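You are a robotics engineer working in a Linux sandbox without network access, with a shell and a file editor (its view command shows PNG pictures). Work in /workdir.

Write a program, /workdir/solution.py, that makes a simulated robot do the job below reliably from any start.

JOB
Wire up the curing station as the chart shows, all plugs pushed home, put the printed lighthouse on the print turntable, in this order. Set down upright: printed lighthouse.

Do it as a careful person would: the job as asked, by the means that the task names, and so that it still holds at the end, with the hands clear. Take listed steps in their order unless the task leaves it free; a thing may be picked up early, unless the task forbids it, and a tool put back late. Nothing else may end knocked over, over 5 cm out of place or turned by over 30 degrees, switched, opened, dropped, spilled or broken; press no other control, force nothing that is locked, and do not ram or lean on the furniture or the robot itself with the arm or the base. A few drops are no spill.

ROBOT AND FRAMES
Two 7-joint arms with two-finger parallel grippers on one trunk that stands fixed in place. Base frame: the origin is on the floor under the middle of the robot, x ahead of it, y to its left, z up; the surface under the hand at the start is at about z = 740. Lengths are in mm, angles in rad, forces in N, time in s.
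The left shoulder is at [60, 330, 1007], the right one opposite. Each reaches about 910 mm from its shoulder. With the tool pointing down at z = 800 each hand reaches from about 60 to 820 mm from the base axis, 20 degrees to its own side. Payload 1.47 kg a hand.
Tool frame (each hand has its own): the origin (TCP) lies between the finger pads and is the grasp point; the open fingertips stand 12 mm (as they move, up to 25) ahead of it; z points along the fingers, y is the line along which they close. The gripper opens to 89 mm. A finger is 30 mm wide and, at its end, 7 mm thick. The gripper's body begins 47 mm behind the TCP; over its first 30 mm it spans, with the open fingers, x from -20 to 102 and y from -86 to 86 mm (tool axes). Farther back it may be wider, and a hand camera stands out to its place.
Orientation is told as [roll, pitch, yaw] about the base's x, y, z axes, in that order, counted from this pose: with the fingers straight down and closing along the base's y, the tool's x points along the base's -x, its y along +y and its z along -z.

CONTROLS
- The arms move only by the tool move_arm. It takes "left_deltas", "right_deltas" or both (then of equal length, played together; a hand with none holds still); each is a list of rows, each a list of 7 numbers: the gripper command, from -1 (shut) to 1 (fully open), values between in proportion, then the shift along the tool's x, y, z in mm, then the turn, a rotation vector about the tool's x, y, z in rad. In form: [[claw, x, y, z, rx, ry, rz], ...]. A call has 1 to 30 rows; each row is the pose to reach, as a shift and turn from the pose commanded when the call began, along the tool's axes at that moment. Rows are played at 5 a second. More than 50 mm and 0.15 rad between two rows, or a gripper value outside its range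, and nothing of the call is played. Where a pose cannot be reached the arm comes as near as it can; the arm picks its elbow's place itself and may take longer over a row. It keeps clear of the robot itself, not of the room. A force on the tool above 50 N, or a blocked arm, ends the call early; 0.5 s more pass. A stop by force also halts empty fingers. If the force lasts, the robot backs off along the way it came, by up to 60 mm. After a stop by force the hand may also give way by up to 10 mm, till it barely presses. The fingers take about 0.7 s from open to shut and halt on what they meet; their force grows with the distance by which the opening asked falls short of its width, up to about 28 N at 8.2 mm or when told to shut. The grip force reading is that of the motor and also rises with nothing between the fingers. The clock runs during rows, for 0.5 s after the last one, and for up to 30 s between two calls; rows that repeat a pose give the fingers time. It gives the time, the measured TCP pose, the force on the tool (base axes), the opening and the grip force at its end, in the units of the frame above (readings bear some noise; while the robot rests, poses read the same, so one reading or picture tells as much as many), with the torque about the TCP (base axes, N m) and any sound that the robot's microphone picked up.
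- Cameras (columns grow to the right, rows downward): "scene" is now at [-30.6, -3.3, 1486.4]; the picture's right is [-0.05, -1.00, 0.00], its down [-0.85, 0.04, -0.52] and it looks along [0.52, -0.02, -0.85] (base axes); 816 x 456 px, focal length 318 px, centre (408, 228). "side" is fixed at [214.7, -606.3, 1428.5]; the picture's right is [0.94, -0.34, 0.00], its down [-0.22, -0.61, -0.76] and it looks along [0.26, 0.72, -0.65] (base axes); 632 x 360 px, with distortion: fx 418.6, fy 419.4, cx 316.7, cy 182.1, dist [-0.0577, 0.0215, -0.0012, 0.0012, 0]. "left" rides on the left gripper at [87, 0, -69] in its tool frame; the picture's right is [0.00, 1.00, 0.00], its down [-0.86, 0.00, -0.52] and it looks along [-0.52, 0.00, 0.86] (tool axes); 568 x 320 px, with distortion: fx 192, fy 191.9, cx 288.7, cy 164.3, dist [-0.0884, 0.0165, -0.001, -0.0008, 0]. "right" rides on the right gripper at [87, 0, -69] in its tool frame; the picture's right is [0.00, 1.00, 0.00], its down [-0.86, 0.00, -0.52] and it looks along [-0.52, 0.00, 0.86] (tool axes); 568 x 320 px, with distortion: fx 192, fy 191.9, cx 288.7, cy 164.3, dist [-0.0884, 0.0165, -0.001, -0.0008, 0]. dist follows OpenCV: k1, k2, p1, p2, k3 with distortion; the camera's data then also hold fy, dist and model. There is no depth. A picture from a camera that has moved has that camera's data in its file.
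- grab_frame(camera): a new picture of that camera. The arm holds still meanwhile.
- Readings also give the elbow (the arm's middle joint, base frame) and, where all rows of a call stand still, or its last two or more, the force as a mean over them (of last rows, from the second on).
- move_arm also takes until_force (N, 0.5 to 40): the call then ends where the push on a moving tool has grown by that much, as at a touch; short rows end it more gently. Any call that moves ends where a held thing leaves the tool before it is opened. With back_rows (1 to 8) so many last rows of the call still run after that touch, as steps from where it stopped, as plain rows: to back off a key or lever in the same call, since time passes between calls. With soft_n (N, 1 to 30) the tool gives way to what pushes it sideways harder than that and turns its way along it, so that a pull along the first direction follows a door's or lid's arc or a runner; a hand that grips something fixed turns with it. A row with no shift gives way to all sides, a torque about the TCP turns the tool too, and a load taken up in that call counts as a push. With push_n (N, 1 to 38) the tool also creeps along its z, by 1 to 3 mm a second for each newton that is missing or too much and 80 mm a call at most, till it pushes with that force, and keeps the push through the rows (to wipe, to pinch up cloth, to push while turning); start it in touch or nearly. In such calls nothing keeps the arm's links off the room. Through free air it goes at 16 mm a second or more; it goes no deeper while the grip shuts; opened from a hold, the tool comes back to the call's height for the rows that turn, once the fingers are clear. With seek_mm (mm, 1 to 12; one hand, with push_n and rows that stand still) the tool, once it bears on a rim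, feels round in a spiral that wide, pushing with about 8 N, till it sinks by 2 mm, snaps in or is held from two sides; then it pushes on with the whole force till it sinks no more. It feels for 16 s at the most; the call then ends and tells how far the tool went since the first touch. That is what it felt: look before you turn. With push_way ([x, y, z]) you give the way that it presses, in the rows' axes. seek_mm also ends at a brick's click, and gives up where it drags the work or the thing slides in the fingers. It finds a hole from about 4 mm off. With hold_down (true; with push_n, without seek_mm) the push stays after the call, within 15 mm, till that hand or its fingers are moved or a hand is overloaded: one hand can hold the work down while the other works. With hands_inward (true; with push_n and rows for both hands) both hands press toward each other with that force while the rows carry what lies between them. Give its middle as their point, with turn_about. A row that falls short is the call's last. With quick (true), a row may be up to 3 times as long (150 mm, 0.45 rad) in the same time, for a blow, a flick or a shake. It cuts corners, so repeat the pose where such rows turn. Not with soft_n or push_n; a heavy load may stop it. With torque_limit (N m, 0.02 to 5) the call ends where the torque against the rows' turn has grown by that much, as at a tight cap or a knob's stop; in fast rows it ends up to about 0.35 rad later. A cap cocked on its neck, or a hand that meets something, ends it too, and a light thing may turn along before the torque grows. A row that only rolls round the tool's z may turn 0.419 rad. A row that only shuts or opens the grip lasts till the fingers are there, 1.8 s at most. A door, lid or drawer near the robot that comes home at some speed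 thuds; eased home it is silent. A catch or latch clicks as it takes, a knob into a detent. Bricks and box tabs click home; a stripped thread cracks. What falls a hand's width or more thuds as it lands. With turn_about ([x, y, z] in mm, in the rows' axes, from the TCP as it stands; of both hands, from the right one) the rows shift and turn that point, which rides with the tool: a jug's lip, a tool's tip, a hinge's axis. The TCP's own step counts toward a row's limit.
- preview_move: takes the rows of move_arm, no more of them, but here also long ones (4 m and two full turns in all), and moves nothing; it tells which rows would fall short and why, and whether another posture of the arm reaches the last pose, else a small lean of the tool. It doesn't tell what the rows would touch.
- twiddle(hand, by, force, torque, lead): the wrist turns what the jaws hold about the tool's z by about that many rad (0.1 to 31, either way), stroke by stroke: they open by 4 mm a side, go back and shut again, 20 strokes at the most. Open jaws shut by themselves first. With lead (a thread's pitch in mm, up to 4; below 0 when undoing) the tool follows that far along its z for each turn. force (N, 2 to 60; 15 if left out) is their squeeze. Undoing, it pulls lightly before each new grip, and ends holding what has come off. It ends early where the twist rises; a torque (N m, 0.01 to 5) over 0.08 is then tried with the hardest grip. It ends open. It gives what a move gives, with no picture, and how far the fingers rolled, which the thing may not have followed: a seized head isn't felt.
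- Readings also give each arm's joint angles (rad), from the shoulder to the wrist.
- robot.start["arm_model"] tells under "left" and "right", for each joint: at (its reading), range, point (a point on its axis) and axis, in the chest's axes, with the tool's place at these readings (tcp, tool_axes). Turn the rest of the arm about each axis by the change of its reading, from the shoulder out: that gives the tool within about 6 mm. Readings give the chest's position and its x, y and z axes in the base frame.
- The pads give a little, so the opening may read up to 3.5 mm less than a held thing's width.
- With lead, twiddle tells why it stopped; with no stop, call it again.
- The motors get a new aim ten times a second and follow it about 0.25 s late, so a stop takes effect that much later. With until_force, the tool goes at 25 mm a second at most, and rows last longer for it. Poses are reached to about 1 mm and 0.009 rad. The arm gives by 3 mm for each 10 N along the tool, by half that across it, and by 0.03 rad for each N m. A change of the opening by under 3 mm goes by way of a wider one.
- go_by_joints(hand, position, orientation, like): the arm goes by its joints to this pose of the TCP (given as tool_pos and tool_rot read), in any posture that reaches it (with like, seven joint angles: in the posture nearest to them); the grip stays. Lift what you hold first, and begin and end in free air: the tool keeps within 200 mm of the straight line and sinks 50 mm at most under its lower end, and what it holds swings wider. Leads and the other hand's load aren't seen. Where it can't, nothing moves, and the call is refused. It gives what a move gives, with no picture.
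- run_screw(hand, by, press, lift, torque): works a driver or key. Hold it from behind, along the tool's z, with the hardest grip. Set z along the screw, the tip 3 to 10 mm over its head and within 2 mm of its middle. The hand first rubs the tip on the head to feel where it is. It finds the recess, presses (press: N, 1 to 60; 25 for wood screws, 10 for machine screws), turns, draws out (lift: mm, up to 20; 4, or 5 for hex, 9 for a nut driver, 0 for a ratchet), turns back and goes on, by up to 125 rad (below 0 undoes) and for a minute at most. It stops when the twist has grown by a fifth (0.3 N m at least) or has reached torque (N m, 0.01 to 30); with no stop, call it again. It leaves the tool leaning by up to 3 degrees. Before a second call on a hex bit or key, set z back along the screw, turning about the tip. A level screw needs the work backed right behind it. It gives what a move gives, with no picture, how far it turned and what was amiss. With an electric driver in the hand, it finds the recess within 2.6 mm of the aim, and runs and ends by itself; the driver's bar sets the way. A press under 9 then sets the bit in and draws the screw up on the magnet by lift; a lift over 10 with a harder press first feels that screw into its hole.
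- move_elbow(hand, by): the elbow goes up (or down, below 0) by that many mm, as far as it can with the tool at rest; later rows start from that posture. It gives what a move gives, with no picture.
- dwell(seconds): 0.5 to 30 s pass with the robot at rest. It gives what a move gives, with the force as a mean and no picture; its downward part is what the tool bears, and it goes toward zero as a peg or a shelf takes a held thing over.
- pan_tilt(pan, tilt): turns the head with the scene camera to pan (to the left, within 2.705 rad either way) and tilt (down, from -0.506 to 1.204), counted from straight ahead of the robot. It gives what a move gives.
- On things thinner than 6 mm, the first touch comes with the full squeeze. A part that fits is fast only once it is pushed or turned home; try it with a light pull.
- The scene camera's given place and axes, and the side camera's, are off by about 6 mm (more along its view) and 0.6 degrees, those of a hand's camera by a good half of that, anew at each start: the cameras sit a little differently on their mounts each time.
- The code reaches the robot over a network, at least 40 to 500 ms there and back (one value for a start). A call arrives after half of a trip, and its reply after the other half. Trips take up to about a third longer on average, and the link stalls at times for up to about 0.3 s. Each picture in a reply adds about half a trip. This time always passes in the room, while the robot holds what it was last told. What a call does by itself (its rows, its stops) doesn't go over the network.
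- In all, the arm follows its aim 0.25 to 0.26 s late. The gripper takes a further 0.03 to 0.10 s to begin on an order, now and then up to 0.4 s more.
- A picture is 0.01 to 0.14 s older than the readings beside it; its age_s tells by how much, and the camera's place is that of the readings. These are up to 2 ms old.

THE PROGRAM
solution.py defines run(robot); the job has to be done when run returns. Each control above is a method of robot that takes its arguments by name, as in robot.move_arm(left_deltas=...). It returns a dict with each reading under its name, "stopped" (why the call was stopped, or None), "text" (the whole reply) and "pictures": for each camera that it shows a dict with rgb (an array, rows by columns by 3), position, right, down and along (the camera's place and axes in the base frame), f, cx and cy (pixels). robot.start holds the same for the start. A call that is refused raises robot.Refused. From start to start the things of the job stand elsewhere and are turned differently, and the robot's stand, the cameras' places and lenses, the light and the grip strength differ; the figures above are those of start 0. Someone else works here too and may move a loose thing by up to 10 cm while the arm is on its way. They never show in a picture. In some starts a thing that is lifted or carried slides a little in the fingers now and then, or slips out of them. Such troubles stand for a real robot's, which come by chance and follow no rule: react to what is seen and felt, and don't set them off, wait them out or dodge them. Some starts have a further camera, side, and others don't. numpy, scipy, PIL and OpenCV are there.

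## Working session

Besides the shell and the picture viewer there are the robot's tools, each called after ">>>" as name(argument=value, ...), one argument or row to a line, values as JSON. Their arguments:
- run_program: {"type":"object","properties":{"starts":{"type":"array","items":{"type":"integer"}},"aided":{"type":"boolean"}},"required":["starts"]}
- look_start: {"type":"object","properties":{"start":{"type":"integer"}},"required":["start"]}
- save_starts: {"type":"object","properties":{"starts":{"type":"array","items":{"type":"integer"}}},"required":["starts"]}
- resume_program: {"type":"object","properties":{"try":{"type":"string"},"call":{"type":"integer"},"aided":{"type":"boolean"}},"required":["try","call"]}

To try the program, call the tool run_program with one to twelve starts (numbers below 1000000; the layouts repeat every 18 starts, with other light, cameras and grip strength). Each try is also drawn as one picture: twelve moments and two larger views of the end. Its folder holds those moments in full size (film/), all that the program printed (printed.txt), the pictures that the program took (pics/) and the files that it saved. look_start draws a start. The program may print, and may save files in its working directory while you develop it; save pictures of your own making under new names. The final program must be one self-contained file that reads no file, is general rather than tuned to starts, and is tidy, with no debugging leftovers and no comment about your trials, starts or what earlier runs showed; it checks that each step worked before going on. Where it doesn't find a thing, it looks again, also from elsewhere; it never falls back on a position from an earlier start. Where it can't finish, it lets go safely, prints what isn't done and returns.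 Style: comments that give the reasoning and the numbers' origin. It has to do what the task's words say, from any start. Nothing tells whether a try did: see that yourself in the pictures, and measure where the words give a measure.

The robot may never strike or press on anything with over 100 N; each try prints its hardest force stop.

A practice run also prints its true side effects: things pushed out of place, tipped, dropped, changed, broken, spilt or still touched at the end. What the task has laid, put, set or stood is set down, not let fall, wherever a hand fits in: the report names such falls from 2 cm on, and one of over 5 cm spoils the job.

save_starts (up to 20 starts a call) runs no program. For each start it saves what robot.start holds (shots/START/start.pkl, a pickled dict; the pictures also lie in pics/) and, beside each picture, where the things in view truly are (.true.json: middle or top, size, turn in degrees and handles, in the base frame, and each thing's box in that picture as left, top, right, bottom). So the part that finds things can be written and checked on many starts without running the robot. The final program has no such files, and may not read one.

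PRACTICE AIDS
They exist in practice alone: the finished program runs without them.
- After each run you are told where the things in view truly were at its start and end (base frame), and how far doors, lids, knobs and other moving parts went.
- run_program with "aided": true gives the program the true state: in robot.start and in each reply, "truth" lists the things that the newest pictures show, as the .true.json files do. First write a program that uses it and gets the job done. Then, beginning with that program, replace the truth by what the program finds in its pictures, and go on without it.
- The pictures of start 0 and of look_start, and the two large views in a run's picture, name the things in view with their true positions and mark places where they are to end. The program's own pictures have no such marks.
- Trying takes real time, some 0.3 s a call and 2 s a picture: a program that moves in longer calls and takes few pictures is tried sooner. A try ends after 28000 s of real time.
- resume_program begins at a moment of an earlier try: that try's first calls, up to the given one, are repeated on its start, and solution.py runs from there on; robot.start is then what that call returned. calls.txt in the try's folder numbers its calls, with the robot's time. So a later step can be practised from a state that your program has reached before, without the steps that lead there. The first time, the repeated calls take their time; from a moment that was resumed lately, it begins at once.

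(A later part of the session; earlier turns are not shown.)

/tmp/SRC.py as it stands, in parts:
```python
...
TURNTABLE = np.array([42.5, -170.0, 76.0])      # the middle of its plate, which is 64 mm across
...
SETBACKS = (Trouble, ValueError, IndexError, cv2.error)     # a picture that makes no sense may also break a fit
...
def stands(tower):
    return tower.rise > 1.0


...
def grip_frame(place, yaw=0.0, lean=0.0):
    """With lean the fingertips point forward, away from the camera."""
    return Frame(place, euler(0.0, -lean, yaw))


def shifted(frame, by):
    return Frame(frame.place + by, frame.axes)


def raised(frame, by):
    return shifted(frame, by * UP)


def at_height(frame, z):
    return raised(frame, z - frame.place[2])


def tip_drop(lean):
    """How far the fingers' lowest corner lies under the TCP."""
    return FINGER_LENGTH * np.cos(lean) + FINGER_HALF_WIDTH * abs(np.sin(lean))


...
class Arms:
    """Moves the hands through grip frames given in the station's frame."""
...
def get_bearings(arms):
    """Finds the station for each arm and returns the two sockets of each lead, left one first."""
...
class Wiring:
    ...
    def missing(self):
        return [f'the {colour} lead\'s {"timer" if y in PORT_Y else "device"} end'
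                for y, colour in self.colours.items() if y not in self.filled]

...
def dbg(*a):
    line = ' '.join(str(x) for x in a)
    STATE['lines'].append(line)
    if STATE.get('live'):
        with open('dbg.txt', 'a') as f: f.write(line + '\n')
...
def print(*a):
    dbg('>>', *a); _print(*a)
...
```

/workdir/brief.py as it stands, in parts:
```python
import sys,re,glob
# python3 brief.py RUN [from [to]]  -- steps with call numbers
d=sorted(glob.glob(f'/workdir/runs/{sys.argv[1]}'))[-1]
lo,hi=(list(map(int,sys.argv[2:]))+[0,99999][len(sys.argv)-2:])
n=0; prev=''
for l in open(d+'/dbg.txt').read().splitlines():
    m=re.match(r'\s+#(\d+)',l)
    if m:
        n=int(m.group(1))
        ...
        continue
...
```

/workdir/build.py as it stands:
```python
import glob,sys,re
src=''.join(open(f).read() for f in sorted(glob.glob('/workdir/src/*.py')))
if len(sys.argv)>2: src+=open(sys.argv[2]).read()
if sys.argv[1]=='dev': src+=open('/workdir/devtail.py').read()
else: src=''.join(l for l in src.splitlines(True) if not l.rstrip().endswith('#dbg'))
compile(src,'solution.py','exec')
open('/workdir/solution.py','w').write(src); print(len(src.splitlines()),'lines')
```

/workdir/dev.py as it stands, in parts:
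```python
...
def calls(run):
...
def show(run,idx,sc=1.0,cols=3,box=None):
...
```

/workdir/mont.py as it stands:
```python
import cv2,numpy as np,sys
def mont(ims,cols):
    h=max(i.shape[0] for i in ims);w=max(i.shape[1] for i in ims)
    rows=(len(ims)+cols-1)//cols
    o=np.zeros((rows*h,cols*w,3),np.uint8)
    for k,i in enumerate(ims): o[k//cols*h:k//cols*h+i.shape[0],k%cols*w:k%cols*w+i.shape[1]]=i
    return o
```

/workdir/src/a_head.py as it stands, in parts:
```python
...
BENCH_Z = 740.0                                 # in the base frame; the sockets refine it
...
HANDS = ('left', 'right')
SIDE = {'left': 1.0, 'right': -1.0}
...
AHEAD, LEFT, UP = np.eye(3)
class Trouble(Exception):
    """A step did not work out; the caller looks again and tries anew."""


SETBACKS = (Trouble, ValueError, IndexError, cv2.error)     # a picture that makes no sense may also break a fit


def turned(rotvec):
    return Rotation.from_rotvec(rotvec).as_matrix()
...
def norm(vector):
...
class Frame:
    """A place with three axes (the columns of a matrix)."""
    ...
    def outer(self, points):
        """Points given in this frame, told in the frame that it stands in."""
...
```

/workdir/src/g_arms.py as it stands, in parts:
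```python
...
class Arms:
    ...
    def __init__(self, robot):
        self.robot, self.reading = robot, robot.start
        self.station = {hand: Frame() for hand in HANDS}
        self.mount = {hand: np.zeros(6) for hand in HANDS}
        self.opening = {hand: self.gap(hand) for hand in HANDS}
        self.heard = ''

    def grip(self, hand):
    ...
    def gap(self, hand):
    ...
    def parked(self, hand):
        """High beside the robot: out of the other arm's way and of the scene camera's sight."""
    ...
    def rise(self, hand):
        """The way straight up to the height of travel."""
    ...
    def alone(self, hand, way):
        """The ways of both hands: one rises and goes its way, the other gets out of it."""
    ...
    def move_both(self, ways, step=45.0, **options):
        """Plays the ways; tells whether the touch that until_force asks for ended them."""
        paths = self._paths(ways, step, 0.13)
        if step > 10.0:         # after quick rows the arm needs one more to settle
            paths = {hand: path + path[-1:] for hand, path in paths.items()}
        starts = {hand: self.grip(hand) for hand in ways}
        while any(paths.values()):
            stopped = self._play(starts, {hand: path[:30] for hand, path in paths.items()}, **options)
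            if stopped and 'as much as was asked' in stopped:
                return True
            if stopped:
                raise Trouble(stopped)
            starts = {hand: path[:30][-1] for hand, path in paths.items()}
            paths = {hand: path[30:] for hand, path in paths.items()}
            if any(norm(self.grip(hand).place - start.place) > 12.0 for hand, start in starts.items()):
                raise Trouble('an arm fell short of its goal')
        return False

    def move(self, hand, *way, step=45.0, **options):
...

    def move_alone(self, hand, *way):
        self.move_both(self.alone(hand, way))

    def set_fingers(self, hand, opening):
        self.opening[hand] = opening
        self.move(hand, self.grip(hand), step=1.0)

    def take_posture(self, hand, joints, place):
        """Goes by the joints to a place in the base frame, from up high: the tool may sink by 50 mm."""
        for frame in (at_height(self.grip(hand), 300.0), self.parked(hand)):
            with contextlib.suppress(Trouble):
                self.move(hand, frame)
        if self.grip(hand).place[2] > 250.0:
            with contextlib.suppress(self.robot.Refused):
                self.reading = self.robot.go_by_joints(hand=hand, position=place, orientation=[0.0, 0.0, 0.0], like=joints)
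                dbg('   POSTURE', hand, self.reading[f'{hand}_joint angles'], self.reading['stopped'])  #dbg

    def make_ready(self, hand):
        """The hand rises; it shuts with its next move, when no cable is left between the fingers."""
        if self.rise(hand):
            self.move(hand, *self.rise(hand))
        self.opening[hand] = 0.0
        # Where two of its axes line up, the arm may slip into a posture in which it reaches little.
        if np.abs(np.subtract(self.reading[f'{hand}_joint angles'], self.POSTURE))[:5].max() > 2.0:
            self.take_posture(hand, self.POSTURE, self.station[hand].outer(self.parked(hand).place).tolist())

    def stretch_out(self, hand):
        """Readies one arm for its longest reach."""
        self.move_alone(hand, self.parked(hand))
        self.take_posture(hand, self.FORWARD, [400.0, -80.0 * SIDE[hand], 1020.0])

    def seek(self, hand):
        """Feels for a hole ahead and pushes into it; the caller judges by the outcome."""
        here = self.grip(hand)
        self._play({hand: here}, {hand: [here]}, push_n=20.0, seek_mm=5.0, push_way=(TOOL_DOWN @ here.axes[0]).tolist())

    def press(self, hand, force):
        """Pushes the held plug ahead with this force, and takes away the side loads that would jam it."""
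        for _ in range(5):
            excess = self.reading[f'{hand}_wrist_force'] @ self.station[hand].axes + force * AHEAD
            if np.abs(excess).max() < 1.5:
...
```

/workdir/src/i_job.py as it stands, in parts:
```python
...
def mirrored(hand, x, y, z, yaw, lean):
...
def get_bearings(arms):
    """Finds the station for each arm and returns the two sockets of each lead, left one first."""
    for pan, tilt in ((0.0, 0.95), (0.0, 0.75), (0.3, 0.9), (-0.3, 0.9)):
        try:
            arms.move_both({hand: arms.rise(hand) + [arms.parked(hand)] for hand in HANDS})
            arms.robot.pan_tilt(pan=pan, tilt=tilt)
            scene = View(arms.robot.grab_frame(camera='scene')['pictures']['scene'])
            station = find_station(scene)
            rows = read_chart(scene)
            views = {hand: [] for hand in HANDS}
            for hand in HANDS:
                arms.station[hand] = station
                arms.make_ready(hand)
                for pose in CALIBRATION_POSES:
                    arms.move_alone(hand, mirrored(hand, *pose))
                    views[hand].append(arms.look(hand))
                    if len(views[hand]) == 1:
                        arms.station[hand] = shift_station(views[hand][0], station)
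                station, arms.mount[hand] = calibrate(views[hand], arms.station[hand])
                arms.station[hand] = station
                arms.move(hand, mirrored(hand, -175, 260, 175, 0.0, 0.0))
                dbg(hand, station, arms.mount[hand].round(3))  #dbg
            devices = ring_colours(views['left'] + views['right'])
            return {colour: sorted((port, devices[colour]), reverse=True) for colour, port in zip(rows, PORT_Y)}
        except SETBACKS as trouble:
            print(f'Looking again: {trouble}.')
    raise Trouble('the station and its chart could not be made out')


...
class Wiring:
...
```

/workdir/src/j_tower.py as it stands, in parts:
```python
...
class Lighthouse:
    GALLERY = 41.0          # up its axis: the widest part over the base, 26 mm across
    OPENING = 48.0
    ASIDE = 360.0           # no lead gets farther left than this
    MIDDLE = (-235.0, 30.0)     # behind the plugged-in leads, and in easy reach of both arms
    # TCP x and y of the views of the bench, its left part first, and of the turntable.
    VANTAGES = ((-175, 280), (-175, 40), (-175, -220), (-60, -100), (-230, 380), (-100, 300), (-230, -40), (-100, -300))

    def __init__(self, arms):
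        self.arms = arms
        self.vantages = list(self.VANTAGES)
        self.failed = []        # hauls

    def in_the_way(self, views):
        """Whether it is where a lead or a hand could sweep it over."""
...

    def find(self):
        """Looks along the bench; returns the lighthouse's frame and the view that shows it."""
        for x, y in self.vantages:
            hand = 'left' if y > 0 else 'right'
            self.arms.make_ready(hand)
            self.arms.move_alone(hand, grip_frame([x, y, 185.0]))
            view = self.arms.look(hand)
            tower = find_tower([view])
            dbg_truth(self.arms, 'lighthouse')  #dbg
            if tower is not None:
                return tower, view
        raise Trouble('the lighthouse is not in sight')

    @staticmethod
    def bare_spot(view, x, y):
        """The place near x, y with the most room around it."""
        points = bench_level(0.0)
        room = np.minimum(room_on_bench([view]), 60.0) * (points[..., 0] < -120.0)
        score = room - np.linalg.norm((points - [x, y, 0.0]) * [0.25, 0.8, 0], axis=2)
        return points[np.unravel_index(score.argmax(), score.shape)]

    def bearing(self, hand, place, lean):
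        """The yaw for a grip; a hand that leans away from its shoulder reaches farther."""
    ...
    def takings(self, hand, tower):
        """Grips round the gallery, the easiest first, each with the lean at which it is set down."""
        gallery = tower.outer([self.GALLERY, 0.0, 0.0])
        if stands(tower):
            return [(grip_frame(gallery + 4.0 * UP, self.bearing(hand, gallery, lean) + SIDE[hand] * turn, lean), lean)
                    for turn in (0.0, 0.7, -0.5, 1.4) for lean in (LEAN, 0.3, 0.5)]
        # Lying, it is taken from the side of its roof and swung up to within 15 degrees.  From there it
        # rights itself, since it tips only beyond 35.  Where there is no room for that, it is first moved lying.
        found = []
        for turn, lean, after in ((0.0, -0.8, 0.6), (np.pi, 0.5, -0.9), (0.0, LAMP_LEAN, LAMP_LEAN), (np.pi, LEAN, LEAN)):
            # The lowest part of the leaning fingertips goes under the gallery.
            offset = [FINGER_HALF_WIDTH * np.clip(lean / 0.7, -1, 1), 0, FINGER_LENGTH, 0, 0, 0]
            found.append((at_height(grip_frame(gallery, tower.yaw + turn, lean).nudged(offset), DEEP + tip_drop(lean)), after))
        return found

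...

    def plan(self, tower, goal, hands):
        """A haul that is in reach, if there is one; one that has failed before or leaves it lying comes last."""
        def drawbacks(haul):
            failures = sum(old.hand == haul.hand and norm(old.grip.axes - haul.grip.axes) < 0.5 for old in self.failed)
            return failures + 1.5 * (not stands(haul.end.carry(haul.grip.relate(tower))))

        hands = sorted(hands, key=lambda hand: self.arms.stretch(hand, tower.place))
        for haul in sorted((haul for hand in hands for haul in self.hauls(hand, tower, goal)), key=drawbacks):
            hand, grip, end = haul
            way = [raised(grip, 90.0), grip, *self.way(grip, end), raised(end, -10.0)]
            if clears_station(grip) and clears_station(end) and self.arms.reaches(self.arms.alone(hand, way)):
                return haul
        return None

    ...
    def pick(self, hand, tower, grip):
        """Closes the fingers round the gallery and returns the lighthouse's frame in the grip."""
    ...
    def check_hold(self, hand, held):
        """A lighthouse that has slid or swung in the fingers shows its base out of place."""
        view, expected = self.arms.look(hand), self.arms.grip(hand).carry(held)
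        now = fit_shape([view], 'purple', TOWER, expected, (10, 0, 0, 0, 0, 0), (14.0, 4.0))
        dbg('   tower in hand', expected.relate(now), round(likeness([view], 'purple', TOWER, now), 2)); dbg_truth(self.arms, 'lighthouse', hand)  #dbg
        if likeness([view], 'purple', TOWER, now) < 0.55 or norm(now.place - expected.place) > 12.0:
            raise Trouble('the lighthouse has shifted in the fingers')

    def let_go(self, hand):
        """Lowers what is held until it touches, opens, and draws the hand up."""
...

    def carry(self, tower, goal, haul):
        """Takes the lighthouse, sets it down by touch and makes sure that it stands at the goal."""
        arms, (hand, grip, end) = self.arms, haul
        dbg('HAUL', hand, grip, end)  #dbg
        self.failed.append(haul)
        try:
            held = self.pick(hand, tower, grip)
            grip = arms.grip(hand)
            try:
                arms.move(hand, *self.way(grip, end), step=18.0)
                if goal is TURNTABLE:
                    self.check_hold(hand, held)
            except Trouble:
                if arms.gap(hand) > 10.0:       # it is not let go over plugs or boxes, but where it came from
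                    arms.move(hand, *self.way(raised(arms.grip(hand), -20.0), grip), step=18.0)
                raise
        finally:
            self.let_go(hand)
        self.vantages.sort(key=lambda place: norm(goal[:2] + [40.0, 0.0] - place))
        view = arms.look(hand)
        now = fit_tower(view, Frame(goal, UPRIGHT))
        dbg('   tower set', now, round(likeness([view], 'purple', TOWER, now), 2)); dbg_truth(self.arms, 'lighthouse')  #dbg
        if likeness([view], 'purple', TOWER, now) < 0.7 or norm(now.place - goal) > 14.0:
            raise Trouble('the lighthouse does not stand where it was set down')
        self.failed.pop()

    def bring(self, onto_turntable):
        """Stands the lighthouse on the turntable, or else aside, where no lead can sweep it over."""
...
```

```bash
cd /workdir; python3 - <<'E'
def sub(f,a,b):
    s=open(f).read(); assert s.count(a)==1,(f,a,s.count(a)); open(f,'w').write(s.replace(a,b))
G='src/g_arms.py'
sub(G,"{hand: Frame() for hand in HANDS}\n        self.mount","{hand: Frame(BENCH_Z * UP) for hand in HANDS}\n        self.mount")
sub(G,"raise Trouble('an arm fell short of its goal')","raise OutOfReach('an arm fell short of its goal')")
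sub('src/a_head.py','''looks again and tries anew."""

''','''looks again and tries anew."""


class OutOfReach(Trouble):
    """An arm has not got to where it was sent."""

''')
s=open(G).read()
a=s.index("    def move_alone("); b=s.index("    def seek(")
s=s[:a]+'''    def move_alone(self, hand, *way):
        """With both hands empty.  An arm that winds itself up on the way is unwound and sent again."""
        try:
            self.move_both(self.alone(hand, way))
        except OutOfReach:
            if not any([self.unwind(each) for each in HANDS]):
                raise
            self.move_both(self.alone(hand, way))

    def set_fingers(self, hand, opening):
        self.opening[hand] = opening
        self.move(hand, self.grip(hand), step=1.0)

    def take_posture(self, hand, joints, place):
        """Goes by the joints to a place in the base frame; only from up high, as the tool may sink by 50 mm."""
        if self.grip(hand).place[2] > 250.0:
            with contextlib.suppress(self.robot.Refused):
                self.reading = self.robot.go_by_joints(hand=hand, position=place, orientation=[0.0, 0.0, 0.0], like=joints)
                dbg('   POSTURE', hand, self.reading[f'{hand}_joint angles'], self.reading['stopped'])  #dbg

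    def unwind(self, hand):
        """Where two of its axes line up, an arm may slip into a posture in which it reaches little; True if it had."""
        if np.abs(np.subtract(self.reading[f'{hand}_joint angles'], self.POSTURE))[:5].max() < 2.0:
            return False
        dbg('   UNWIND', hand, self.reading[f'{hand}_joint angles'])  #dbg
        # The wrist may be at its inward end then, so the hand turns outward as it goes up.
        for frame in (at_height(self.grip(hand), 300.0), self.parked(hand)):
            with contextlib.suppress(OutOfReach):
                self.move(hand, grip_frame(frame.place, 0.9 * SIDE[hand]))
        self.take_posture(hand, self.POSTURE, self.station[hand].outer(self.parked(hand).place).tolist())
        return True

    def make_ready(self, hand):
        """The hand rises; it shuts with its next move, when no cable is left between the fingers."""
        if not self.unwind(hand) and self.rise(hand):
            self.move(hand, *self.rise(hand))
        self.opening[hand] = 0.0

    def stretch_out(self, hand):
        """Readies one arm for its longest reach."""
        self.move_alone(hand, self.parked(hand))
        self.take_posture(hand, self.FORWARD, [400.0, -80.0 * SIDE[hand], 1020.0])

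'''+s[b:]
s=s.replace('''        # The wrist may be at its inward end then, so the hand turns outward as it goes up.
        for frame''','''        if self.rise(hand):
            with contextlib.suppress(OutOfReach):
                self.move(hand, *self.rise(hand))
        # The wrist may be at its inward end, so the hand turns outward as it goes on up.
        for frame''')
open(G,'w').write(s)
I='src/i_job.py'
sub(I,"arms.move_both({hand: arms.rise(hand) + [arms.parked(hand)] for hand in HANDS})","arms.move_alone('left', arms.parked('left'))")
sub(I,"arms.move(hand, mirrored(hand, -175, 260, 175, 0.0, 0.0))","arms.move_alone(hand, mirrored(hand, -175, 260, 175, 0.0, 0.0))      # out of the other's way")

J='src/j_tower.py'
sub(J,'''    MIDDLE = (-235.0, 30.0)     # behind the plugged-in leads, and in easy reach of both arms
''','''    LANE = -245.0           # x of the bare strip behind the plugged-in leads, whose loops end at -215
    MIDDLE = (LANE, 30.0)   # in easy reach of both arms
''')
sub(J,'''        self.failed = []        # hauls
''','''        self.failed = []        # hauls
        self.among_leads = False        # whether it has been fetched from there, which may have pulled a plug
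''')
sub(J,'''        if stands(tower):
            return [(grip_frame(gallery + 4.0 * UP, self.bearing(hand, gallery, lean) + SIDE[hand] * turn, lean), lean)
''','''        if stands(tower):       # with the fingertips 13 mm up, it can slide by 30 mm and still be held
            return [(grip_frame(tower.place + (13.0 + tip_drop(lean)) * UP,
                                self.bearing(hand, gallery, lean) + SIDE[hand] * turn, lean), lean)
''')
s=open(J).read()
a=s.index("    @staticmethod\n    def way("); b=s.index("    def plan(")
s=s[:a]+'''    def legs(self, start, end):
        """From one grip to just over the other: the way over the bench, and any way from there up to the turntable.

        It keeps low and to the bare lane, so that a fall would be short and harmless.
        """
        def leaving(grip):
            if grip.place[0] < -110.0:      # only cables lie here
                return [at_height(grip, max(grip.place[2] + 22.0, 60.0))]
            high = at_height(grip, max(grip.place[2] + 30.0, 105.0))
            return [high, shifted(high, min(-60.0 - high.place[0], 0.0) * AHEAD), Frame([-150.0, grip.place[1], 80.0], grip.axes)]

        if start.place[0] > 0.0:            # it has only to be set right on the plate
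            return [raised(start, 10.0), raised(end, 10.0)], []
        way = leaving(start)
        if start.place[1] > self.ASIDE > end.place[1]:
            way.append(Frame([self.LANE, 300.0, way[-1].place[2]], start.axes))
        if end.place[0] < 0.0:
            return way + leaving(end)[::-1], []
        return way + [Frame([self.LANE, -120.0, way[-1].place[2]], end.axes)], leaving(end)[::-1]

'''+s[b:]
open(J,'w').write(s)
sub(J,"way = [raised(grip, 90.0), grip, *self.way(grip, end), raised(end, -10.0)]","way = [raised(grip, 90.0), grip, *itertools.chain(*self.legs(grip, end)), raised(end, -10.0)]")
sub(J,"or norm(now.place - expected.place) > 12.0:","or norm(now.place - expected.place) > 7.0 or arms_gap")
sub(J," or arms_gap",":")
s=open(J).read()
a=s.index("    def carry("); b=s.index("        self.vantages.sort(")
s=s[:a]+'''    def convey(self, hand, held, end):
        """Takes the lighthouse that has just been gripped to over the end."""
        arms, start = self.arms, self.arms.grip(hand)
        low, up = self.legs(start, end)
        # Between the leads it may lie under a cable, which must not be pulled.
        guard = {'until_force': Wiring.TENSION} if start.place[0] > self.LANE + 25.0 and start.place[1] < self.ASIDE else {}
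        self.among_leads |= bool(guard)
        try:
            if arms.move(hand, *low, step=18.0, **guard):
                raise Trouble('the lighthouse is caught in a lead')
            if up:
                self.check_hold(hand, held)
                arms.move(hand, *up, step=28.0)
        except Trouble:
            # It is not let go over leads or boxes, but where it came from.
            here = arms.grip(hand)
            if arms.gap(hand) > 10.0 and here.place[0] > self.LANE + 15.0:
                arms.move(hand, at_height(start, max(here.place[2], start.place[2])), step=18.0)
            raise

    def carry(self, tower, goal, haul):
        """Takes the lighthouse, sets it down by touch and makes sure that it stands at the goal."""
        arms, (hand, grip, end) = self.arms, haul
        dbg('HAUL', hand, grip, end)  #dbg
        self.failed.append(haul)
        try:
            self.convey(hand, self.pick(hand, tower, grip), end)
        finally:
            self.let_go(hand)
'''+s[b:]
open(J,'w').write(s)
E
sed -n '/def bring/,$p' src/j_tower.py
```

```text
    def bring(self, onto_turntable):
        """Stands the lighthouse on the turntable, or else aside, where no lead can sweep it over."""
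        for _ in range(10 if onto_turntable else 4):
            try:
                tower, view = self.find()
                if stands(tower) and (norm(tower.place - TURNTABLE) < 14.0 if onto_turntable else tower.place[1] > self.ASIDE):
                    return
                haul = None
                if stands(tower) and onto_turntable:        # the turntable is on the right arm's side
                    self.arms.stretch_out('right')
                    goal = TURNTABLE
                    haul = self.plan(tower, goal, ['right'])
                elif stands(tower):
                    goal = self.bare_spot(view, -200.0, self.ASIDE + 28.0)
                    haul = self.plan(tower, goal, HANDS)
                if haul:
                    return self.carry(tower, goal, haul)
                # It has to be stood up first, or to change hands by way of the bench.
                goal = self.bare_spot(view, *self.MIDDLE)
                haul = self.plan(tower, goal, HANDS)
                if haul:
                    self.carry(tower, goal, haul)
            except SETBACKS as trouble:
                print(f'Trying anew: {trouble}.')
        raise Trouble('the lighthouse could not be moved')


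# ---------------------------------------------------------------- the whole
def run(robot):
    arms, wiring = Arms(robot), None
    try:
        wiring, lighthouse = Wiring(arms, get_bearings(arms)), Lighthouse(arms)
        wiring.run(lighthouse)
        lighthouse.bring(onto_turntable=True)
        print('Done: all plugs are home, and the lighthouse stands on the turntable.')
    except SETBACKS as trouble:
        undone = wiring.missing() if wiring else ['the wiring']
        print(f'Giving up: {trouble}. Not done: {", ".join(undone + ["the lighthouse"])}.')
    for hand in HANDS:
        with contextlib.suppress(Trouble):
            arms.move(hand, *arms.rise(hand), arms.parked(hand))
```

```bash
cd /workdir; python3 - <<'E'
def sub(f,a,b):
    s=open(f).read(); assert s.count(a)==1,(f,a,s.count(a)); open(f,'w').write(s.replace(a,b))
J='src/j_tower.py'
sub(J,'''        self.among_leads = False        # whether it has been fetched from there, which may have pulled a plug
''','')
sub(J,'''    def find(self):''','''    @staticmethod
    def has_fallen(tower):
        """Whether it lies, or stands between the hanging cables: a lead may then be caught with it."""
        return not stands(tower) or -90.0 < tower.place[0] < 0.0

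    def find(self):''')
s=open(J).read()
a=s.index("    def convey("); b=s.index("    def carry(")
s=s[:a]+'''    def convey(self, hand, held, end):
        """Takes the lighthouse that has just been gripped to over the end."""
        arms, refuge = self.arms, self.arms.grip(hand)
        low, up = self.legs(refuge, end)
        guard = {'until_force': Wiring.TENSION} if self.has_fallen(refuge.carry(held)) else {}
        try:
            if arms.move(hand, *low, step=18.0, **guard):
                raise Trouble('the lighthouse is caught in a lead')
            if up:
                refuge = low[-1]
                self.check_hold(hand, held)
                arms.move(hand, *up, step=28.0)
        except Trouble:
            if arms.gap(hand) > 10.0:       # it is not let go over plugs or boxes, but where it came from
                arms.move(hand, at_height(refuge, max(arms.grip(hand).place[2], refuge.place[2])), step=18.0)
            raise

'''+s[b:]
a=s.index("    def bring(")
s=s[:a]+'''    def bring(self, onto_turntable):
        """Stands the lighthouse on the turntable, or else aside, where no lead can sweep it over.

        If it had fallen, it is only stood up and False is returned: a plug may have been pulled meanwhile.
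        """
        fallen = False
        for _ in range(10 if onto_turntable else 4):
            try:
                tower, view = self.find()
                if stands(tower) and (norm(tower.place - TURNTABLE) < 14.0 if onto_turntable else tower.place[1] > self.ASIDE):
                    return True
                haul = None
                if onto_turntable and self.has_fallen(tower):
                    fallen = True
                elif fallen:
                    return False
                elif onto_turntable:        # the turntable is on the right arm's side
                    self.arms.stretch_out('right')
                    goal = TURNTABLE
                    haul = self.plan(tower, goal, ['right'])
                elif stands(tower):
                    goal = self.bare_spot(view, -200.0, self.ASIDE + 28.0)
                    haul = self.plan(tower, goal, HANDS)
                if haul:
                    self.carry(tower, goal, haul)
                    return True
                # It has to be stood up first, or to change hands by way of the bench.
                goal = self.bare_spot(view, *self.MIDDLE)
                haul = self.plan(tower, goal, HANDS)
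                if haul:
                    self.carry(tower, goal, haul)
            except SETBACKS as trouble:
                print(f'Trying anew: {trouble}.')
        raise Trouble('the lighthouse could not be moved')


# ---------------------------------------------------------------- the whole
def run(robot):
    arms, wiring = Arms(robot), None
    try:
        wiring, lighthouse = Wiring(arms, get_bearings(arms)), Lighthouse(arms)
        for _ in range(4):
            wiring.run(lighthouse)
            if lighthouse.bring(onto_turntable=True):
                break
        else:
            raise Trouble('the lighthouse keeps falling')
        print('Done: all plugs are home, and the lighthouse stands on the turntable.')
    except SETBACKS as trouble:
        undone = wiring.missing() if wiring else ['the wiring']
        print(f'Giving up: {trouble}. Not done: {", ".join(undone + ["the lighthouse"])}.')
    for hand in HANDS:
        with contextlib.suppress(Trouble):
            arms.move_alone(hand, arms.parked(hand))
'''
open(J,'w').write(s)
E
cat > e2.py <<'E'
# experiment: bearings, then stow the lighthouse and bring it to the turntable (no wiring)
def run(robot):
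    arms = Arms(robot)
    get_bearings(arms)
    L = Lighthouse(arms)
    print(L.bring(False), L.bring(True))
    arms.move_alone('right', arms.parked('right'))
E
python3 build.py dev e2.py
```

```text
2002 lines
```

>>> run_program(
  starts=[301,302,310,300,304],
  aided=true,
)

```text
start 301: the program ran to its end; ended at 100 s after 58 calls; force stops 0; side effects: none; picture: runs/022_start301/film.png
truly, at the start (base frame, mm): red lead middle [352.0, -30.0, 743.0]; red plug middle [444.0, 48.0, 747.0], turned -65.0 degrees; red plug middle [471.0, -11.0, 747.0], turned -65.0 degrees; green lead middle [344.0, -249.0, 744.0]; green plug middle [464.0, -264.0, 747.0], turned -113.0 degrees; green plug middle [438.0, -325.0, 747.0], turned -113.0 degrees; blue lead middle [343.0, 157.0, 743.0]; blue plug middle [460.0, 185.0, 747.0], turned -92.0 degrees; blue plug middle [457.0, 119.0, 747.0], turned -92.0 degrees; yellow lead middle [393.0, -211.0, 743.0]; yellow plug middle [496.0, -147.0, 747.0], turned -76.0 degrees; yellow plug middle [513.0, -211.0, 747.0], turned -76.0 degrees; printed lighthouse middle [349.0, 69.0, 770.0], turned -111.0 degrees; print turntable top [576.0, -255.0, 816.0], turned -90.0 degrees; wiring chart middle [762.0, -37.0, 873.0], turned -91.0 degrees; red tape gun middle [462.0, 399.0, 769.0], turned 10.0 degrees
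truly, at the end (base frame, mm): red lead middle [352.0, -30.0, 743.0]; red plug middle [444.0, 48.0, 747.0], turned -65.0 degrees; red plug middle [471.0, -11.0, 747.0], turned -65.0 degrees; green lead middle [344.0, -249.0, 744.0]; green plug middle [464.0, -264.0, 747.0], turned -113.0 degrees; green plug middle [438.0, -325.0, 747.0], turned -113.0 degrees; blue lead middle [343.0, 157.0, 743.0]; blue plug middle [460.0, 185.0, 747.0], turned -92.0 degrees; blue plug middle [457.0, 119.0, 747.0], turned -92.0 degrees; yellow lead middle [393.0, -211.0, 743.0]; yellow plug middle [496.0, -147.0, 747.0], turned -76.0 degrees; yellow plug middle [513.0, -211.0, 747.0], turned -76.0 degrees; printed lighthouse middle [575.0, -257.0, 846.0], turned -112.0 degrees; print turntable top [576.0, -255.0, 816.0], turned -90.0 degrees; enamel pot middle [278.0, 380.0, 761.0], turned -90.0 degrees; enamel pot middle [273.0, 460.0, 761.0], turned -90.0 degrees
True True
cpu 8 s, wall 31:51 +134

start 302: the program ran to its end; ended at 94 s after 61 calls; force stops 0; side effects: none; picture: runs/022_start302/film.png
truly, at the start (base frame, mm): red lead middle [349.0, 6.0, 743.0]; red plug middle [465.0, 40.0, 747.0], turned -89.0 degrees; red plug middle [466.0, -26.0, 747.0], turned -89.0 degrees; green lead middle [348.0, -214.0, 743.0]; green plug middle [465.0, -243.0, 747.0], turned -120.0 degrees; green plug middle [432.0, -300.0, 747.0], turned -120.0 degrees; blue lead middle [359.0, 117.0, 743.0]; blue plug middle [432.0, 213.0, 747.0], turned -53.0 degrees; blue plug middle [471.0, 160.0, 747.0], turned -53.0 degrees; yellow lead middle [321.0, -92.0, 743.0]; yellow plug middle [439.0, -120.0, 747.0], turned -119.0 degrees; yellow plug middle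 [406.0, -178.0, 747.0], turned -119.0 degrees; printed lighthouse middle [429.0, 286.0, 770.0], turned -128.0 degrees; print turntable top [576.0, -205.0, 816.0], turned -90.0 degrees; wiring chart middle [759.0, -160.0, 873.0], turned -87.0 degrees; long mould wall middle [411.0, -495.0, 773.0], turned -90.0 degrees
truly, at the end (base frame, mm): red lead middle [349.0, 6.0, 743.0]; red plug middle [465.0, 40.0, 747.0], turned -89.0 degrees; red plug middle [466.0, -26.0, 747.0], turned -89.0 degrees; green lead middle [348.0, -214.0, 743.0]; green plug middle [465.0, -243.0, 747.0], turned -120.0 degrees; green plug middle [432.0, -300.0, 747.0], turned -120.0 degrees; blue lead middle [359.0, 117.0, 743.0]; blue plug middle [432.0, 213.0, 747.0], turned -53.0 degrees; blue plug middle [471.0, 160.0, 747.0], turned -53.0 degrees; yellow lead middle [321.0, -92.0, 743.0]; yellow plug middle [439.0, -120.0, 747.0], turned -119.0 degrees; yellow plug middle [406.0, -178.0, 747.0], turned -119.0 degrees; printed lighthouse middle [574.0, -204.0, 846.0], turned 149.0 degrees; print turntable top [576.0, -205.0, 816.0], turned -90.0 degrees; short mould wall middle [319.0, -495.0, 773.0], turned -90.0 degrees; short mould wall middle [365.0, -495.0, 773.0], turned -90.0 degrees
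True True
cpu 8 s, wall 32:24 +130

start 310: the program ran to its end; ended at 131 s after 67 calls; force stops 0; side effects: none; picture: runs/022_start310/film.png
truly, at the start (base frame, mm): red lead middle [311.0, 103.0, 743.0]; red plug middle [430.0, 80.0, 747.0], turned -117.0 degrees; red plug middle [400.0, 21.0, 747.0], turned -117.0 degrees; green lead middle [346.0, -203.0, 743.0]; green plug middle [449.0, -141.0, 747.0], turned -75.0 degrees; green plug middle [466.0, -205.0, 747.0], turned -75.0 degrees; blue lead middle [388.0, 303.0, 743.0]; blue plug middle [503.0, 267.0, 747.0], turned -123.0 degrees; blue plug middle [467.0, 212.0, 747.0], turned -123.0 degrees; yellow lead middle [348.0, 6.0, 743.0]; yellow plug middle [469.0, -21.0, 747.0], turned -126.0 degrees; yellow plug middle [430.0, -74.0, 747.0], turned -126.0 degrees; printed lighthouse middle [380.0, 169.0, 770.0], turned -149.0 degrees; print turntable top [576.0, -155.0, 816.0], turned -90.0 degrees; red tape gun middle [462.0, 499.0, 769.0], turned 10.0 degrees; wiring chart middle [752.0, 45.0, 873.0], turned -86.0 degrees
truly, at the end (base frame, mm): red lead middle [311.0, 103.0, 743.0]; red plug middle [430.0, 80.0, 747.0], turned -117.0 degrees; red plug middle [400.0, 21.0, 747.0], turned -117.0 degrees; green lead middle [346.0, -203.0, 743.0]; green plug middle [449.0, -141.0, 747.0], turned -75.0 degrees; green plug middle [466.0, -205.0, 747.0], turned -75.0 degrees; blue lead middle [388.0, 303.0, 743.0]; blue plug middle [503.0, 267.0, 747.0], turned -123.0 degrees; blue plug middle [467.0, 212.0, 747.0], turned -123.0 degrees; yellow lead middle [348.0, 6.0, 743.0]; yellow plug middle [469.0, -21.0, 747.0], turned -126.0 degrees; yellow plug middle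 [430.0, -74.0, 747.0], turned -126.0 degrees; printed lighthouse middle [575.0, -154.0, 846.0], turned 157.0 degrees; print turntable top [576.0, -155.0, 816.0], turned -90.0 degrees; short mould wall middle [319.0, -445.0, 773.0], turned -90.0 degrees; short mould wall middle [365.0, -445.0, 773.0], turned -90.0 degrees
True True
cpu 8 s, wall 31:51 +170

start 300: the program ran to its end; ended at 125 s after 75 calls; force stops 0; side effects: none; picture: runs/022_start300/film.png
truly, at the start (base frame, mm): red lead middle [416.0, 139.0, 744.0]; red plug middle [522.0, 195.0, 747.0], turned -75.0 degrees; red plug middle [537.0, 132.0, 747.0], turned -79.0 degrees; green lead middle [471.0, -97.0, 743.0]; green plug middle [591.0, -107.0, 747.0], turned -111.0 degrees; green plug middle [568.0, -169.0, 747.0], turned -111.0 degrees; blue lead middle [304.0, 246.0, 741.0]; blue plug middle [424.0, 261.0, 747.0], turned -99.0 degrees; blue plug middle [413.0, 196.0, 747.0], turned -99.0 degrees; yellow lead middle [432.0, 67.0, 744.0]; yellow plug middle [552.0, 75.0, 747.0], turned -100.0 degrees; yellow plug middle [539.0, 10.0, 747.0], turned -102.0 degrees; printed lighthouse middle [480.0, 423.0, 770.0], turned 152.0 degrees; print turntable top [675.0, -55.0, 816.0], turned -90.0 degrees; short mould wall middle [419.0, -345.0, 773.0], turned -90.0 degrees; short mould wall middle [465.0, -345.0, 773.0], turned -90.0 degrees
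truly, at the end (base frame, mm): red lead middle [416.0, 139.0, 744.0]; red plug middle [522.0, 195.0, 747.0], turned -75.0 degrees; red plug middle [537.0, 132.0, 747.0], turned -79.0 degrees; green lead middle [471.0, -97.0, 743.0]; green plug middle [591.0, -107.0, 747.0], turned -111.0 degrees; green plug middle [568.0, -169.0, 747.0], turned -111.0 degrees; blue lead middle [304.0, 246.0, 741.0]; blue plug middle [424.0, 261.0, 747.0], turned -99.0 degrees; blue plug middle [413.0, 196.0, 747.0], turned -99.0 degrees; yellow lead middle [432.0, 67.0, 744.0]; yellow plug middle [552.0, 75.0, 747.0], turned -100.0 degrees; yellow plug middle [539.0, 10.0, 747.0], turned -102.0 degrees; printed lighthouse middle [676.0, -55.0, 846.0], turned 153.0 degrees; print turntable top [675.0, -55.0, 816.0], turned -90.0 degrees; short mould wall middle [419.0, -345.0, 773.0], turned -90.0 degrees; short mould wall middle [465.0, -345.0, 773.0], turned -90.0 degrees
True True
cpu 9 s, wall 31:51 +169

start 304: the program ran to its end; ended at 138 s after 83 calls; force stops 0; side effects: none; picture: runs/022_start304/film.png
truly, at the start (base frame, mm): red lead middle [494.0, 86.0, 744.0]; red plug middle [619.0, 89.0, 747.0], turned -104.0 degrees; red plug middle [594.0, 26.0, 747.0], turned -101.0 degrees; green lead middle [508.0, -291.0, 743.0]; green plug middle [627.0, -275.0, 747.0], turned -98.0 degrees; green plug middle [618.0, -340.0, 747.0], turned -98.0 degrees; blue lead middle [482.0, 124.0, 744.0]; blue plug middle [573.0, 202.0, 747.0], turned -65.0 degrees; blue plug middle [602.0, 143.0, 747.0], turned -67.0 degrees; yellow lead middle [459.0, -109.0, 743.0]; yellow plug middle [579.0, -116.0, 747.0], turned -109.0 degrees; yellow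 plug middle [558.0, -178.0, 747.0], turned -109.0 degrees; printed lighthouse middle [610.0, 309.0, 770.0], turned -7.0 degrees; print turntable top [726.0, -205.0, 816.0], turned -90.0 degrees; short mould wall middle [469.0, -495.0, 773.0], turned -90.0 degrees; short mould wall middle [515.0, -495.0, 773.0], turned -90.0 degrees
truly, at the end (base frame, mm): red lead middle [494.0, 86.0, 744.0]; red plug middle [619.0, 89.0, 747.0], turned -104.0 degrees; red plug middle [594.0, 26.0, 747.0], turned -101.0 degrees; green lead middle [508.0, -291.0, 743.0]; green plug middle [627.0, -275.0, 747.0], turned -98.0 degrees; green plug middle [618.0, -340.0, 747.0], turned -98.0 degrees; blue lead middle [482.0, 124.0, 744.0]; blue plug middle [573.0, 202.0, 747.0], turned -65.0 degrees; blue plug middle [602.0, 143.0, 747.0], turned -67.0 degrees; yellow lead middle [459.0, -109.0, 743.0]; yellow plug middle [579.0, -116.0, 747.0], turned -109.0 degrees; yellow plug middle [558.0, -178.0, 747.0], turned -109.0 degrees; printed lighthouse middle [727.0, -205.0, 846.0], turned -59.0 degrees; print turntable top [726.0, -205.0, 816.0], turned -90.0 degrees; enamel pot middle [428.0, 430.0, 761.0], turned -90.0 degrees; enamel pot middle [423.0, 510.0, 761.0], turned -90.0 degrees
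Trying anew: the lighthouse is no longer where it was.
True True
cpu 10 s, wall 31:51 +186
```

```bash
cd /workdir; grep -H 'UNWIND\|out of reach\|in hand' runs/022*/dbg.txt | sed 's/\.0\b//g; s/runs.022_start//; s/.dbg.txt//; s/hand out of reach, approached as far as the arm can//' | cut -c1-220; echo; awk '/HAUL/,0' runs/022_start301/dbg.txt | grep -v 'preview\|PIC' | sed 's/\.0\b//g' | cut -c1-150 | grep -v 'TRUE\|   tower (' | head -40; python3 -c "
from dev import *
d,C=calls('022_start301')
I=[i for i,c in enumerate(C) if c[0]=='grab_frame']; show('022_start301',I[-3:],0.75,3)"
```

```text
300:   tower in hand (-0.1 0 0 y-0 r-0) 0.87
301:   tower in hand (-2.4 -0 -0 y-0 r0) 0.89
302:   tower in hand (0.3 -0 0 y-0 r0) 0.92
304:   UNWIND left [-1.614, 0.099, 1.545, 2.499, -0.185, 0.525, -3.061]
304:   tower in hand (-0.1 -0 0 y-0 r0) 0.91
310:   UNWIND left [-2.122, 1.127, 2.431, 2.335, -0.646, 1.766, -2.623]
310:     #16 t30 r to (-150 -150 140 y23 r29) -> (-195.7 -380.9 288.2 y3 r4) F [-0.8, 0.7, 0.5] gap 5.6   {'left ': 'row 1 (row 1: joint 1, 7 at its end (1 is at the shoulder); short by 39 mm and 0.017 rad)'}
310:   UNWIND left [3.06, 0.532, -2.875, 2.667, 0.147, 1.005, -3.058]
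310:   tower in hand (-1.5 -0 0 y0 r0) 0.88

HAUL left (-183.1 152.3 39.3 y0 r7) (-180 384 39.3 y0 r7)
     #25 t39 l to (-183.1 152.3 140 y0 r7) -> (-185.2 151.7 141.2 y0 r7) F [-0.9, -0.2, 0.7] gap 47.7   
     #26 t42 l to (-183.1 152.3 94.3 y0 r7) -> (-180.2 152.5 94.2 y-0 r7) F [0.3, 0.9, -0.5] gap 47.7 {'until_force': 3}  
     #28 t45 l to (-183.4 153.6 39.3 y0 r7) -> (-182.6 153.3 37.4 y0 r7) F [-0.4, -0.6, 0.3] gap 47.1 {'until_force': 3}  
     #30 t47 l to (-183.4 153.9 39.3 y0 r7) -> (-184.6 154.9 40 y0 r7) F [0.3, 0.5, -0.4] gap 47.1 {'until_force': 3}  
     #31 t48 l to (-184.6 154.9 40 y0 r7) -> (-184.5 154.8 40.1 y0 r7) F [0.2, 0, 0.3] gap 26.3   
     #32 t52 l to (-180 384 61.3 y0 r7) -> (-179.4 382.4 60.6 y0 r7) F [-0.1, -0.1, -1.5] gap 26.3   
     #33 t55 l to (-179.4 382.4 24.7 y0 r7) -> (-177.6 383.2 40.2 y-0 r7) F [-0.6, -0.1, 0.6] gap 26.3 {'until_force': 2.5} stopped in row 13 (left ha
     #34 t56 l to (-177.6 383.2 40.2 y-0 r7) -> (-177.6 383.3 40.2 y-0 r7) F [-0.6, -0.5, -0.4] gap 48.2   
     #35 t58 l to (-177.6 383.3 95.2 y-0 r7) -> (-179 383.5 95.2 y-0 r7) F [-0.1, -0.7, -0.3] gap 48.2   
   tower set (-176.6 383.6 -0 y0 r90) 0.89
     #37 t60 l to (-179 383.5 140 y-0 r7) -> (-178.3 382.8 140.1 y-0 r7) F [0.3, -0.9, -0.2] gap 48.2   
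     #38 t61 l to (-230 380 185 y0 r0) -> (-232 380.2 184.5 y-0 r0) F [-1, -0.1, 0.3] gap 0   
   tower [((-176.2 383.6 -0 y0 r90), 0.89)]
     #40 t63 r to (-203.2 -315.4 309.4 y0 r0) -> (-202.7 -315.8 308.6 y0 r0) F [0.2, -0.5, 1.1] gap 0   
   POSTURE right [0.155, 0.262, 0.829, 1.655, -0.199, 1.312, -2.124] None
HAUL right (-176.2 383.6 39.3 y0 r7) (42.5 -170 115.3 y0 r7)
     #43 t68 r to (-176.2 383.6 140 y0 r7) -> (-179.5 379.9 139.9 y-0 r7) F [0.5, 0.6, -0.1] gap 48.4   
     #44 t71 r to (-176.2 383.6 94.3 y0 r7) -> (-173.1 386.9 94.7 y0 r7) F [-0.9, 0.4, -0.6] gap 48.4 {'until_force': 3}  
     #46 t75 r to (-177.2 383.9 39.3 y0 r7) -> (-175.9 382.5 38.5 y0 r7) F [0.7, -0.5, 0.2] gap 48.4 {'until_force': 3}  
     #48 t77 r to (-178.1 384.1 39.3 y0 r7) -> (-177.4 384.7 40.3 y0 r7) F [-0.1, -0.9, 0.3] gap 48.4 {'until_force': 3}  
     #49 t78 r to (-177.4 384.7 40.3 y0 r7) -> (-177.5 384.7 40.3 y0 r7) F [-0.1, 0.4, -0.2] gap 26.5   
     #50 t84 r to (-245 -67.5 62.3 y0 r7) -> (-247.1 -66.6 60.8 y0 r7) F [0.1, 0, -1] gap 26.5   
     #51 t86 r to (-245 -120 62.3 y0 r7) -> (-247 -118.9 59.7 y0 r7) F [0.2, 0.5, -1] gap 26.5   
   tower in hand (-2.4 -0 -0 y-0 r0) 0.89
     #53 t90 r to (42.5 -170 145.3 y0 r7) -> (42.5 -171.4 148.3 y-0 r7) F [-0.5, -0.9, -0.4] gap 26.5   
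     #54 t94 r to (42.5 -171.4 88.5 y-0 r7) -> (42.1 -172.4 116.4 y-0 r7) F [0.5, -0.6, 0.3] gap 26.5 {'until_force': 2.5} stopped in row 17 (right ha
     #55 t95 r to (42.1 -172.4 116.4 y-0 r7) -> (42 -172.4 116.4 y-0 r7) F [-0.1, -0.1, -0.4] gap 47.9   
     #56 t97 r to (42 -172.4 171.4 y-0 r7) -> (41.6 -172 173.1 y-0 r7) F [0.6, 0, 0.4] gap 47.9   
   tower set (41.8 -172.5 76 y0 r90) 0.84
>> True True
     #58 t100 r to (-203.2 -315.4 309.4 y0 r0) -> (-204.1 -315.3 311.3 y-0 r0) F [0.5, 0.2, 0.1] gap 47.9   
```

View /workdir/v/s.png

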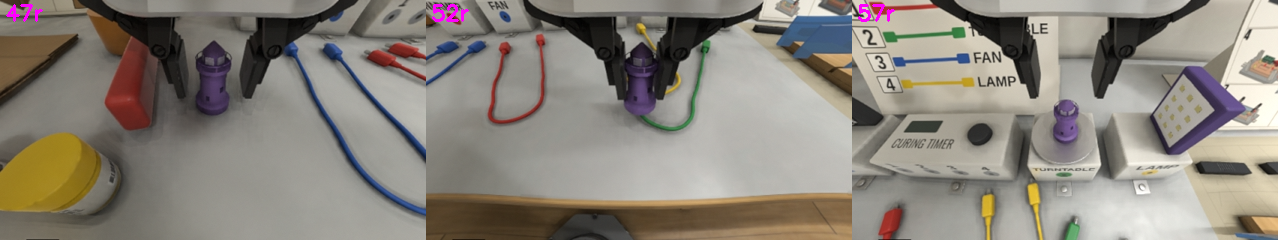

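```bash
cd /workdir; for s in 300 303 308; do echo == $s; grep -n 'HAUL\|>>\|tower set' runs/020_start$s/dbg.txt | sed 's/\.0\b//g' | cut -c1-130; done; python3 brief.py 020_start308 | grep STEP | cut -c1-110; python3 - <<'E'
import re,glob
for d in sorted(glob.glob('/workdir/runs/020*')):
    P=[]
    for l in open(d+'/dbg.txt'):
        m=re.match(r'\s+#(\d+) t\d+ (\w) to .*? -> \((\S+) (\S+) (\S+) ',l)
        if m and float(m.group(5))<100: P.append((float(m.group(4)),float(m.group(3)),int(m.group(1))))
    if P: print(d[-3:],max(P),min(P))
E
```

```text
== 300
43:HAUL left (-152.3 308.2 45 y0 r7) (-200 388 45 y0 r7)
58:   tower set (-198.5 389.9 -0 y0 r90) 0.9
575:HAUL left (-198.2 390.1 45 y0 r7) (-242 30 45 y0 r7)
582:>> Trying anew: the lighthouse is no longer where it was.
591:HAUL left (-279.4 365.7 45 y27 r17) (-244 30 45 y-29 r17)
606:   tower set (-244.4 30.5 0 y0 r90) 0.89
616:HAUL right (-245 30.3 45 y0 r7) (42.5 -170 121 y0 r7)
633:   tower set (43.2 -170.3 76 y0 r90) 0.9
634:>> Done: all plugs are home, and the lighthouse stands on the turntable.
== 303
41:HAUL left (-188 351.2 45 y0 r7) (-252 392 45 y0 r7)
48:>> Trying anew: the lighthouse is no longer where it was.
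53:HAUL left (-137 343.4 45 y13 r29) (-200 388 45 y24 r29)
68:   tower set (-199.8 387.2 -0 y0 r90) 0.92
533:HAUL left (-199.2 387.2 45 y24 r17) (-234 30 45 y-45 r17)
548:   tower set (-233.5 30.2 -0 y0 r90) 0.9
558:HAUL right (-233.8 30.5 45 y0 r7) (42.5 -170 121 y0 r7)
575:   tower set (42.2 -169.8 76 y0 r90) 0.89
576:>> Done: all plugs are home, and the lighthouse stands on the turntable.
== 308
41:HAUL left (-110.2 356.7 45 y0 r7) (-200 388 45 y0 r7)
56:   tower set (-198.2 388.3 -0 y0 r90) 0.88
552:HAUL right (-198 388.2 45 y58 r29) (42.5 -170 121 y11 r29)
559:>> Trying anew: the lighthouse is no longer where it was.
574:HAUL right (-263 423.7 45 y63 r29) (42.5 -170 121 y11 r29)
592:   tower set (43.6 -168 76 y0 r90) 0.85
593:>> Done: all plugs are home, and the lighthouse stands on the turntable.
48 STEP right gL^(-205,-30) (-114.2 -167.2 7.1 y18 r1) cost 1.9+0.5 covered [] 
81 STEP left bL(-205,300) (-171.6 233.9 7.6 y-31 r-1) cost 1.7+0.1 covered [] 
105 STEP right yL (-78.9 -58.4 7.6 y23 r1) cost 1.1+0.1 covered [] 
133 STEP right yR (-53.6 -118.1 7.1 y3 r3) cost 1+0.1 covered [] 
164 STEP right gR (-210.8 -71.3 6.7 y-83 r5) cost 1+0.9 covered [] 
197 STEP left rR (-95.1 83.9 7.8 y8 r1) cost 1+0.1 covered [] 
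226 STEP left rL (-94.5 156.4 8.1 y21 r2) cost 1+0.1 covered [] 
253 STEP left bR^(-120,180) (-209.3 177.2 7.6 y-27 r0) cost 1.8+0.1 covered [] 
287 STEP left bL (-133.6 182.8 8.8 y54 r1) cost 1+1.1 covered [] 
300 (390.2, -199.5, 39) (-290.7, -26.8, 101)
301 (383.7, -180.7, 393) (-292.2, -40.9, 124)
302 (60.8, -89.3, 10) (-118.4, -68.8, 15)
303 (388.6, -199.9, 327) (-290.8, -41.5, 142)
304 (389.4, -200.9, 314) (-290.7, -42.5, 245)
305 (385.7, -183.2, 36) (-292.1, -41.0, 218)
306 (388.3, -201.8, 333) (-291.2, -63.2, 76)
307 (388.6, -201.1, 346) (-310.8, -243.5, 231)
308 (423.9, -262.6, 354) (-291.1, -28.4, 146)
309 (388.4, -199.4, 349) (-289.9, -28.3, 111)
310 (120.3, -68.7, 9) (59.6, -90.3, 13)
311 (389.2, -199.1, 377) (-290.5, -40.4, 310)
```

```bash
cd /workdir; python3 build.py dev; rm -rf old/src_023; cp -r src old/src_023
```

```text
1995 lines
```

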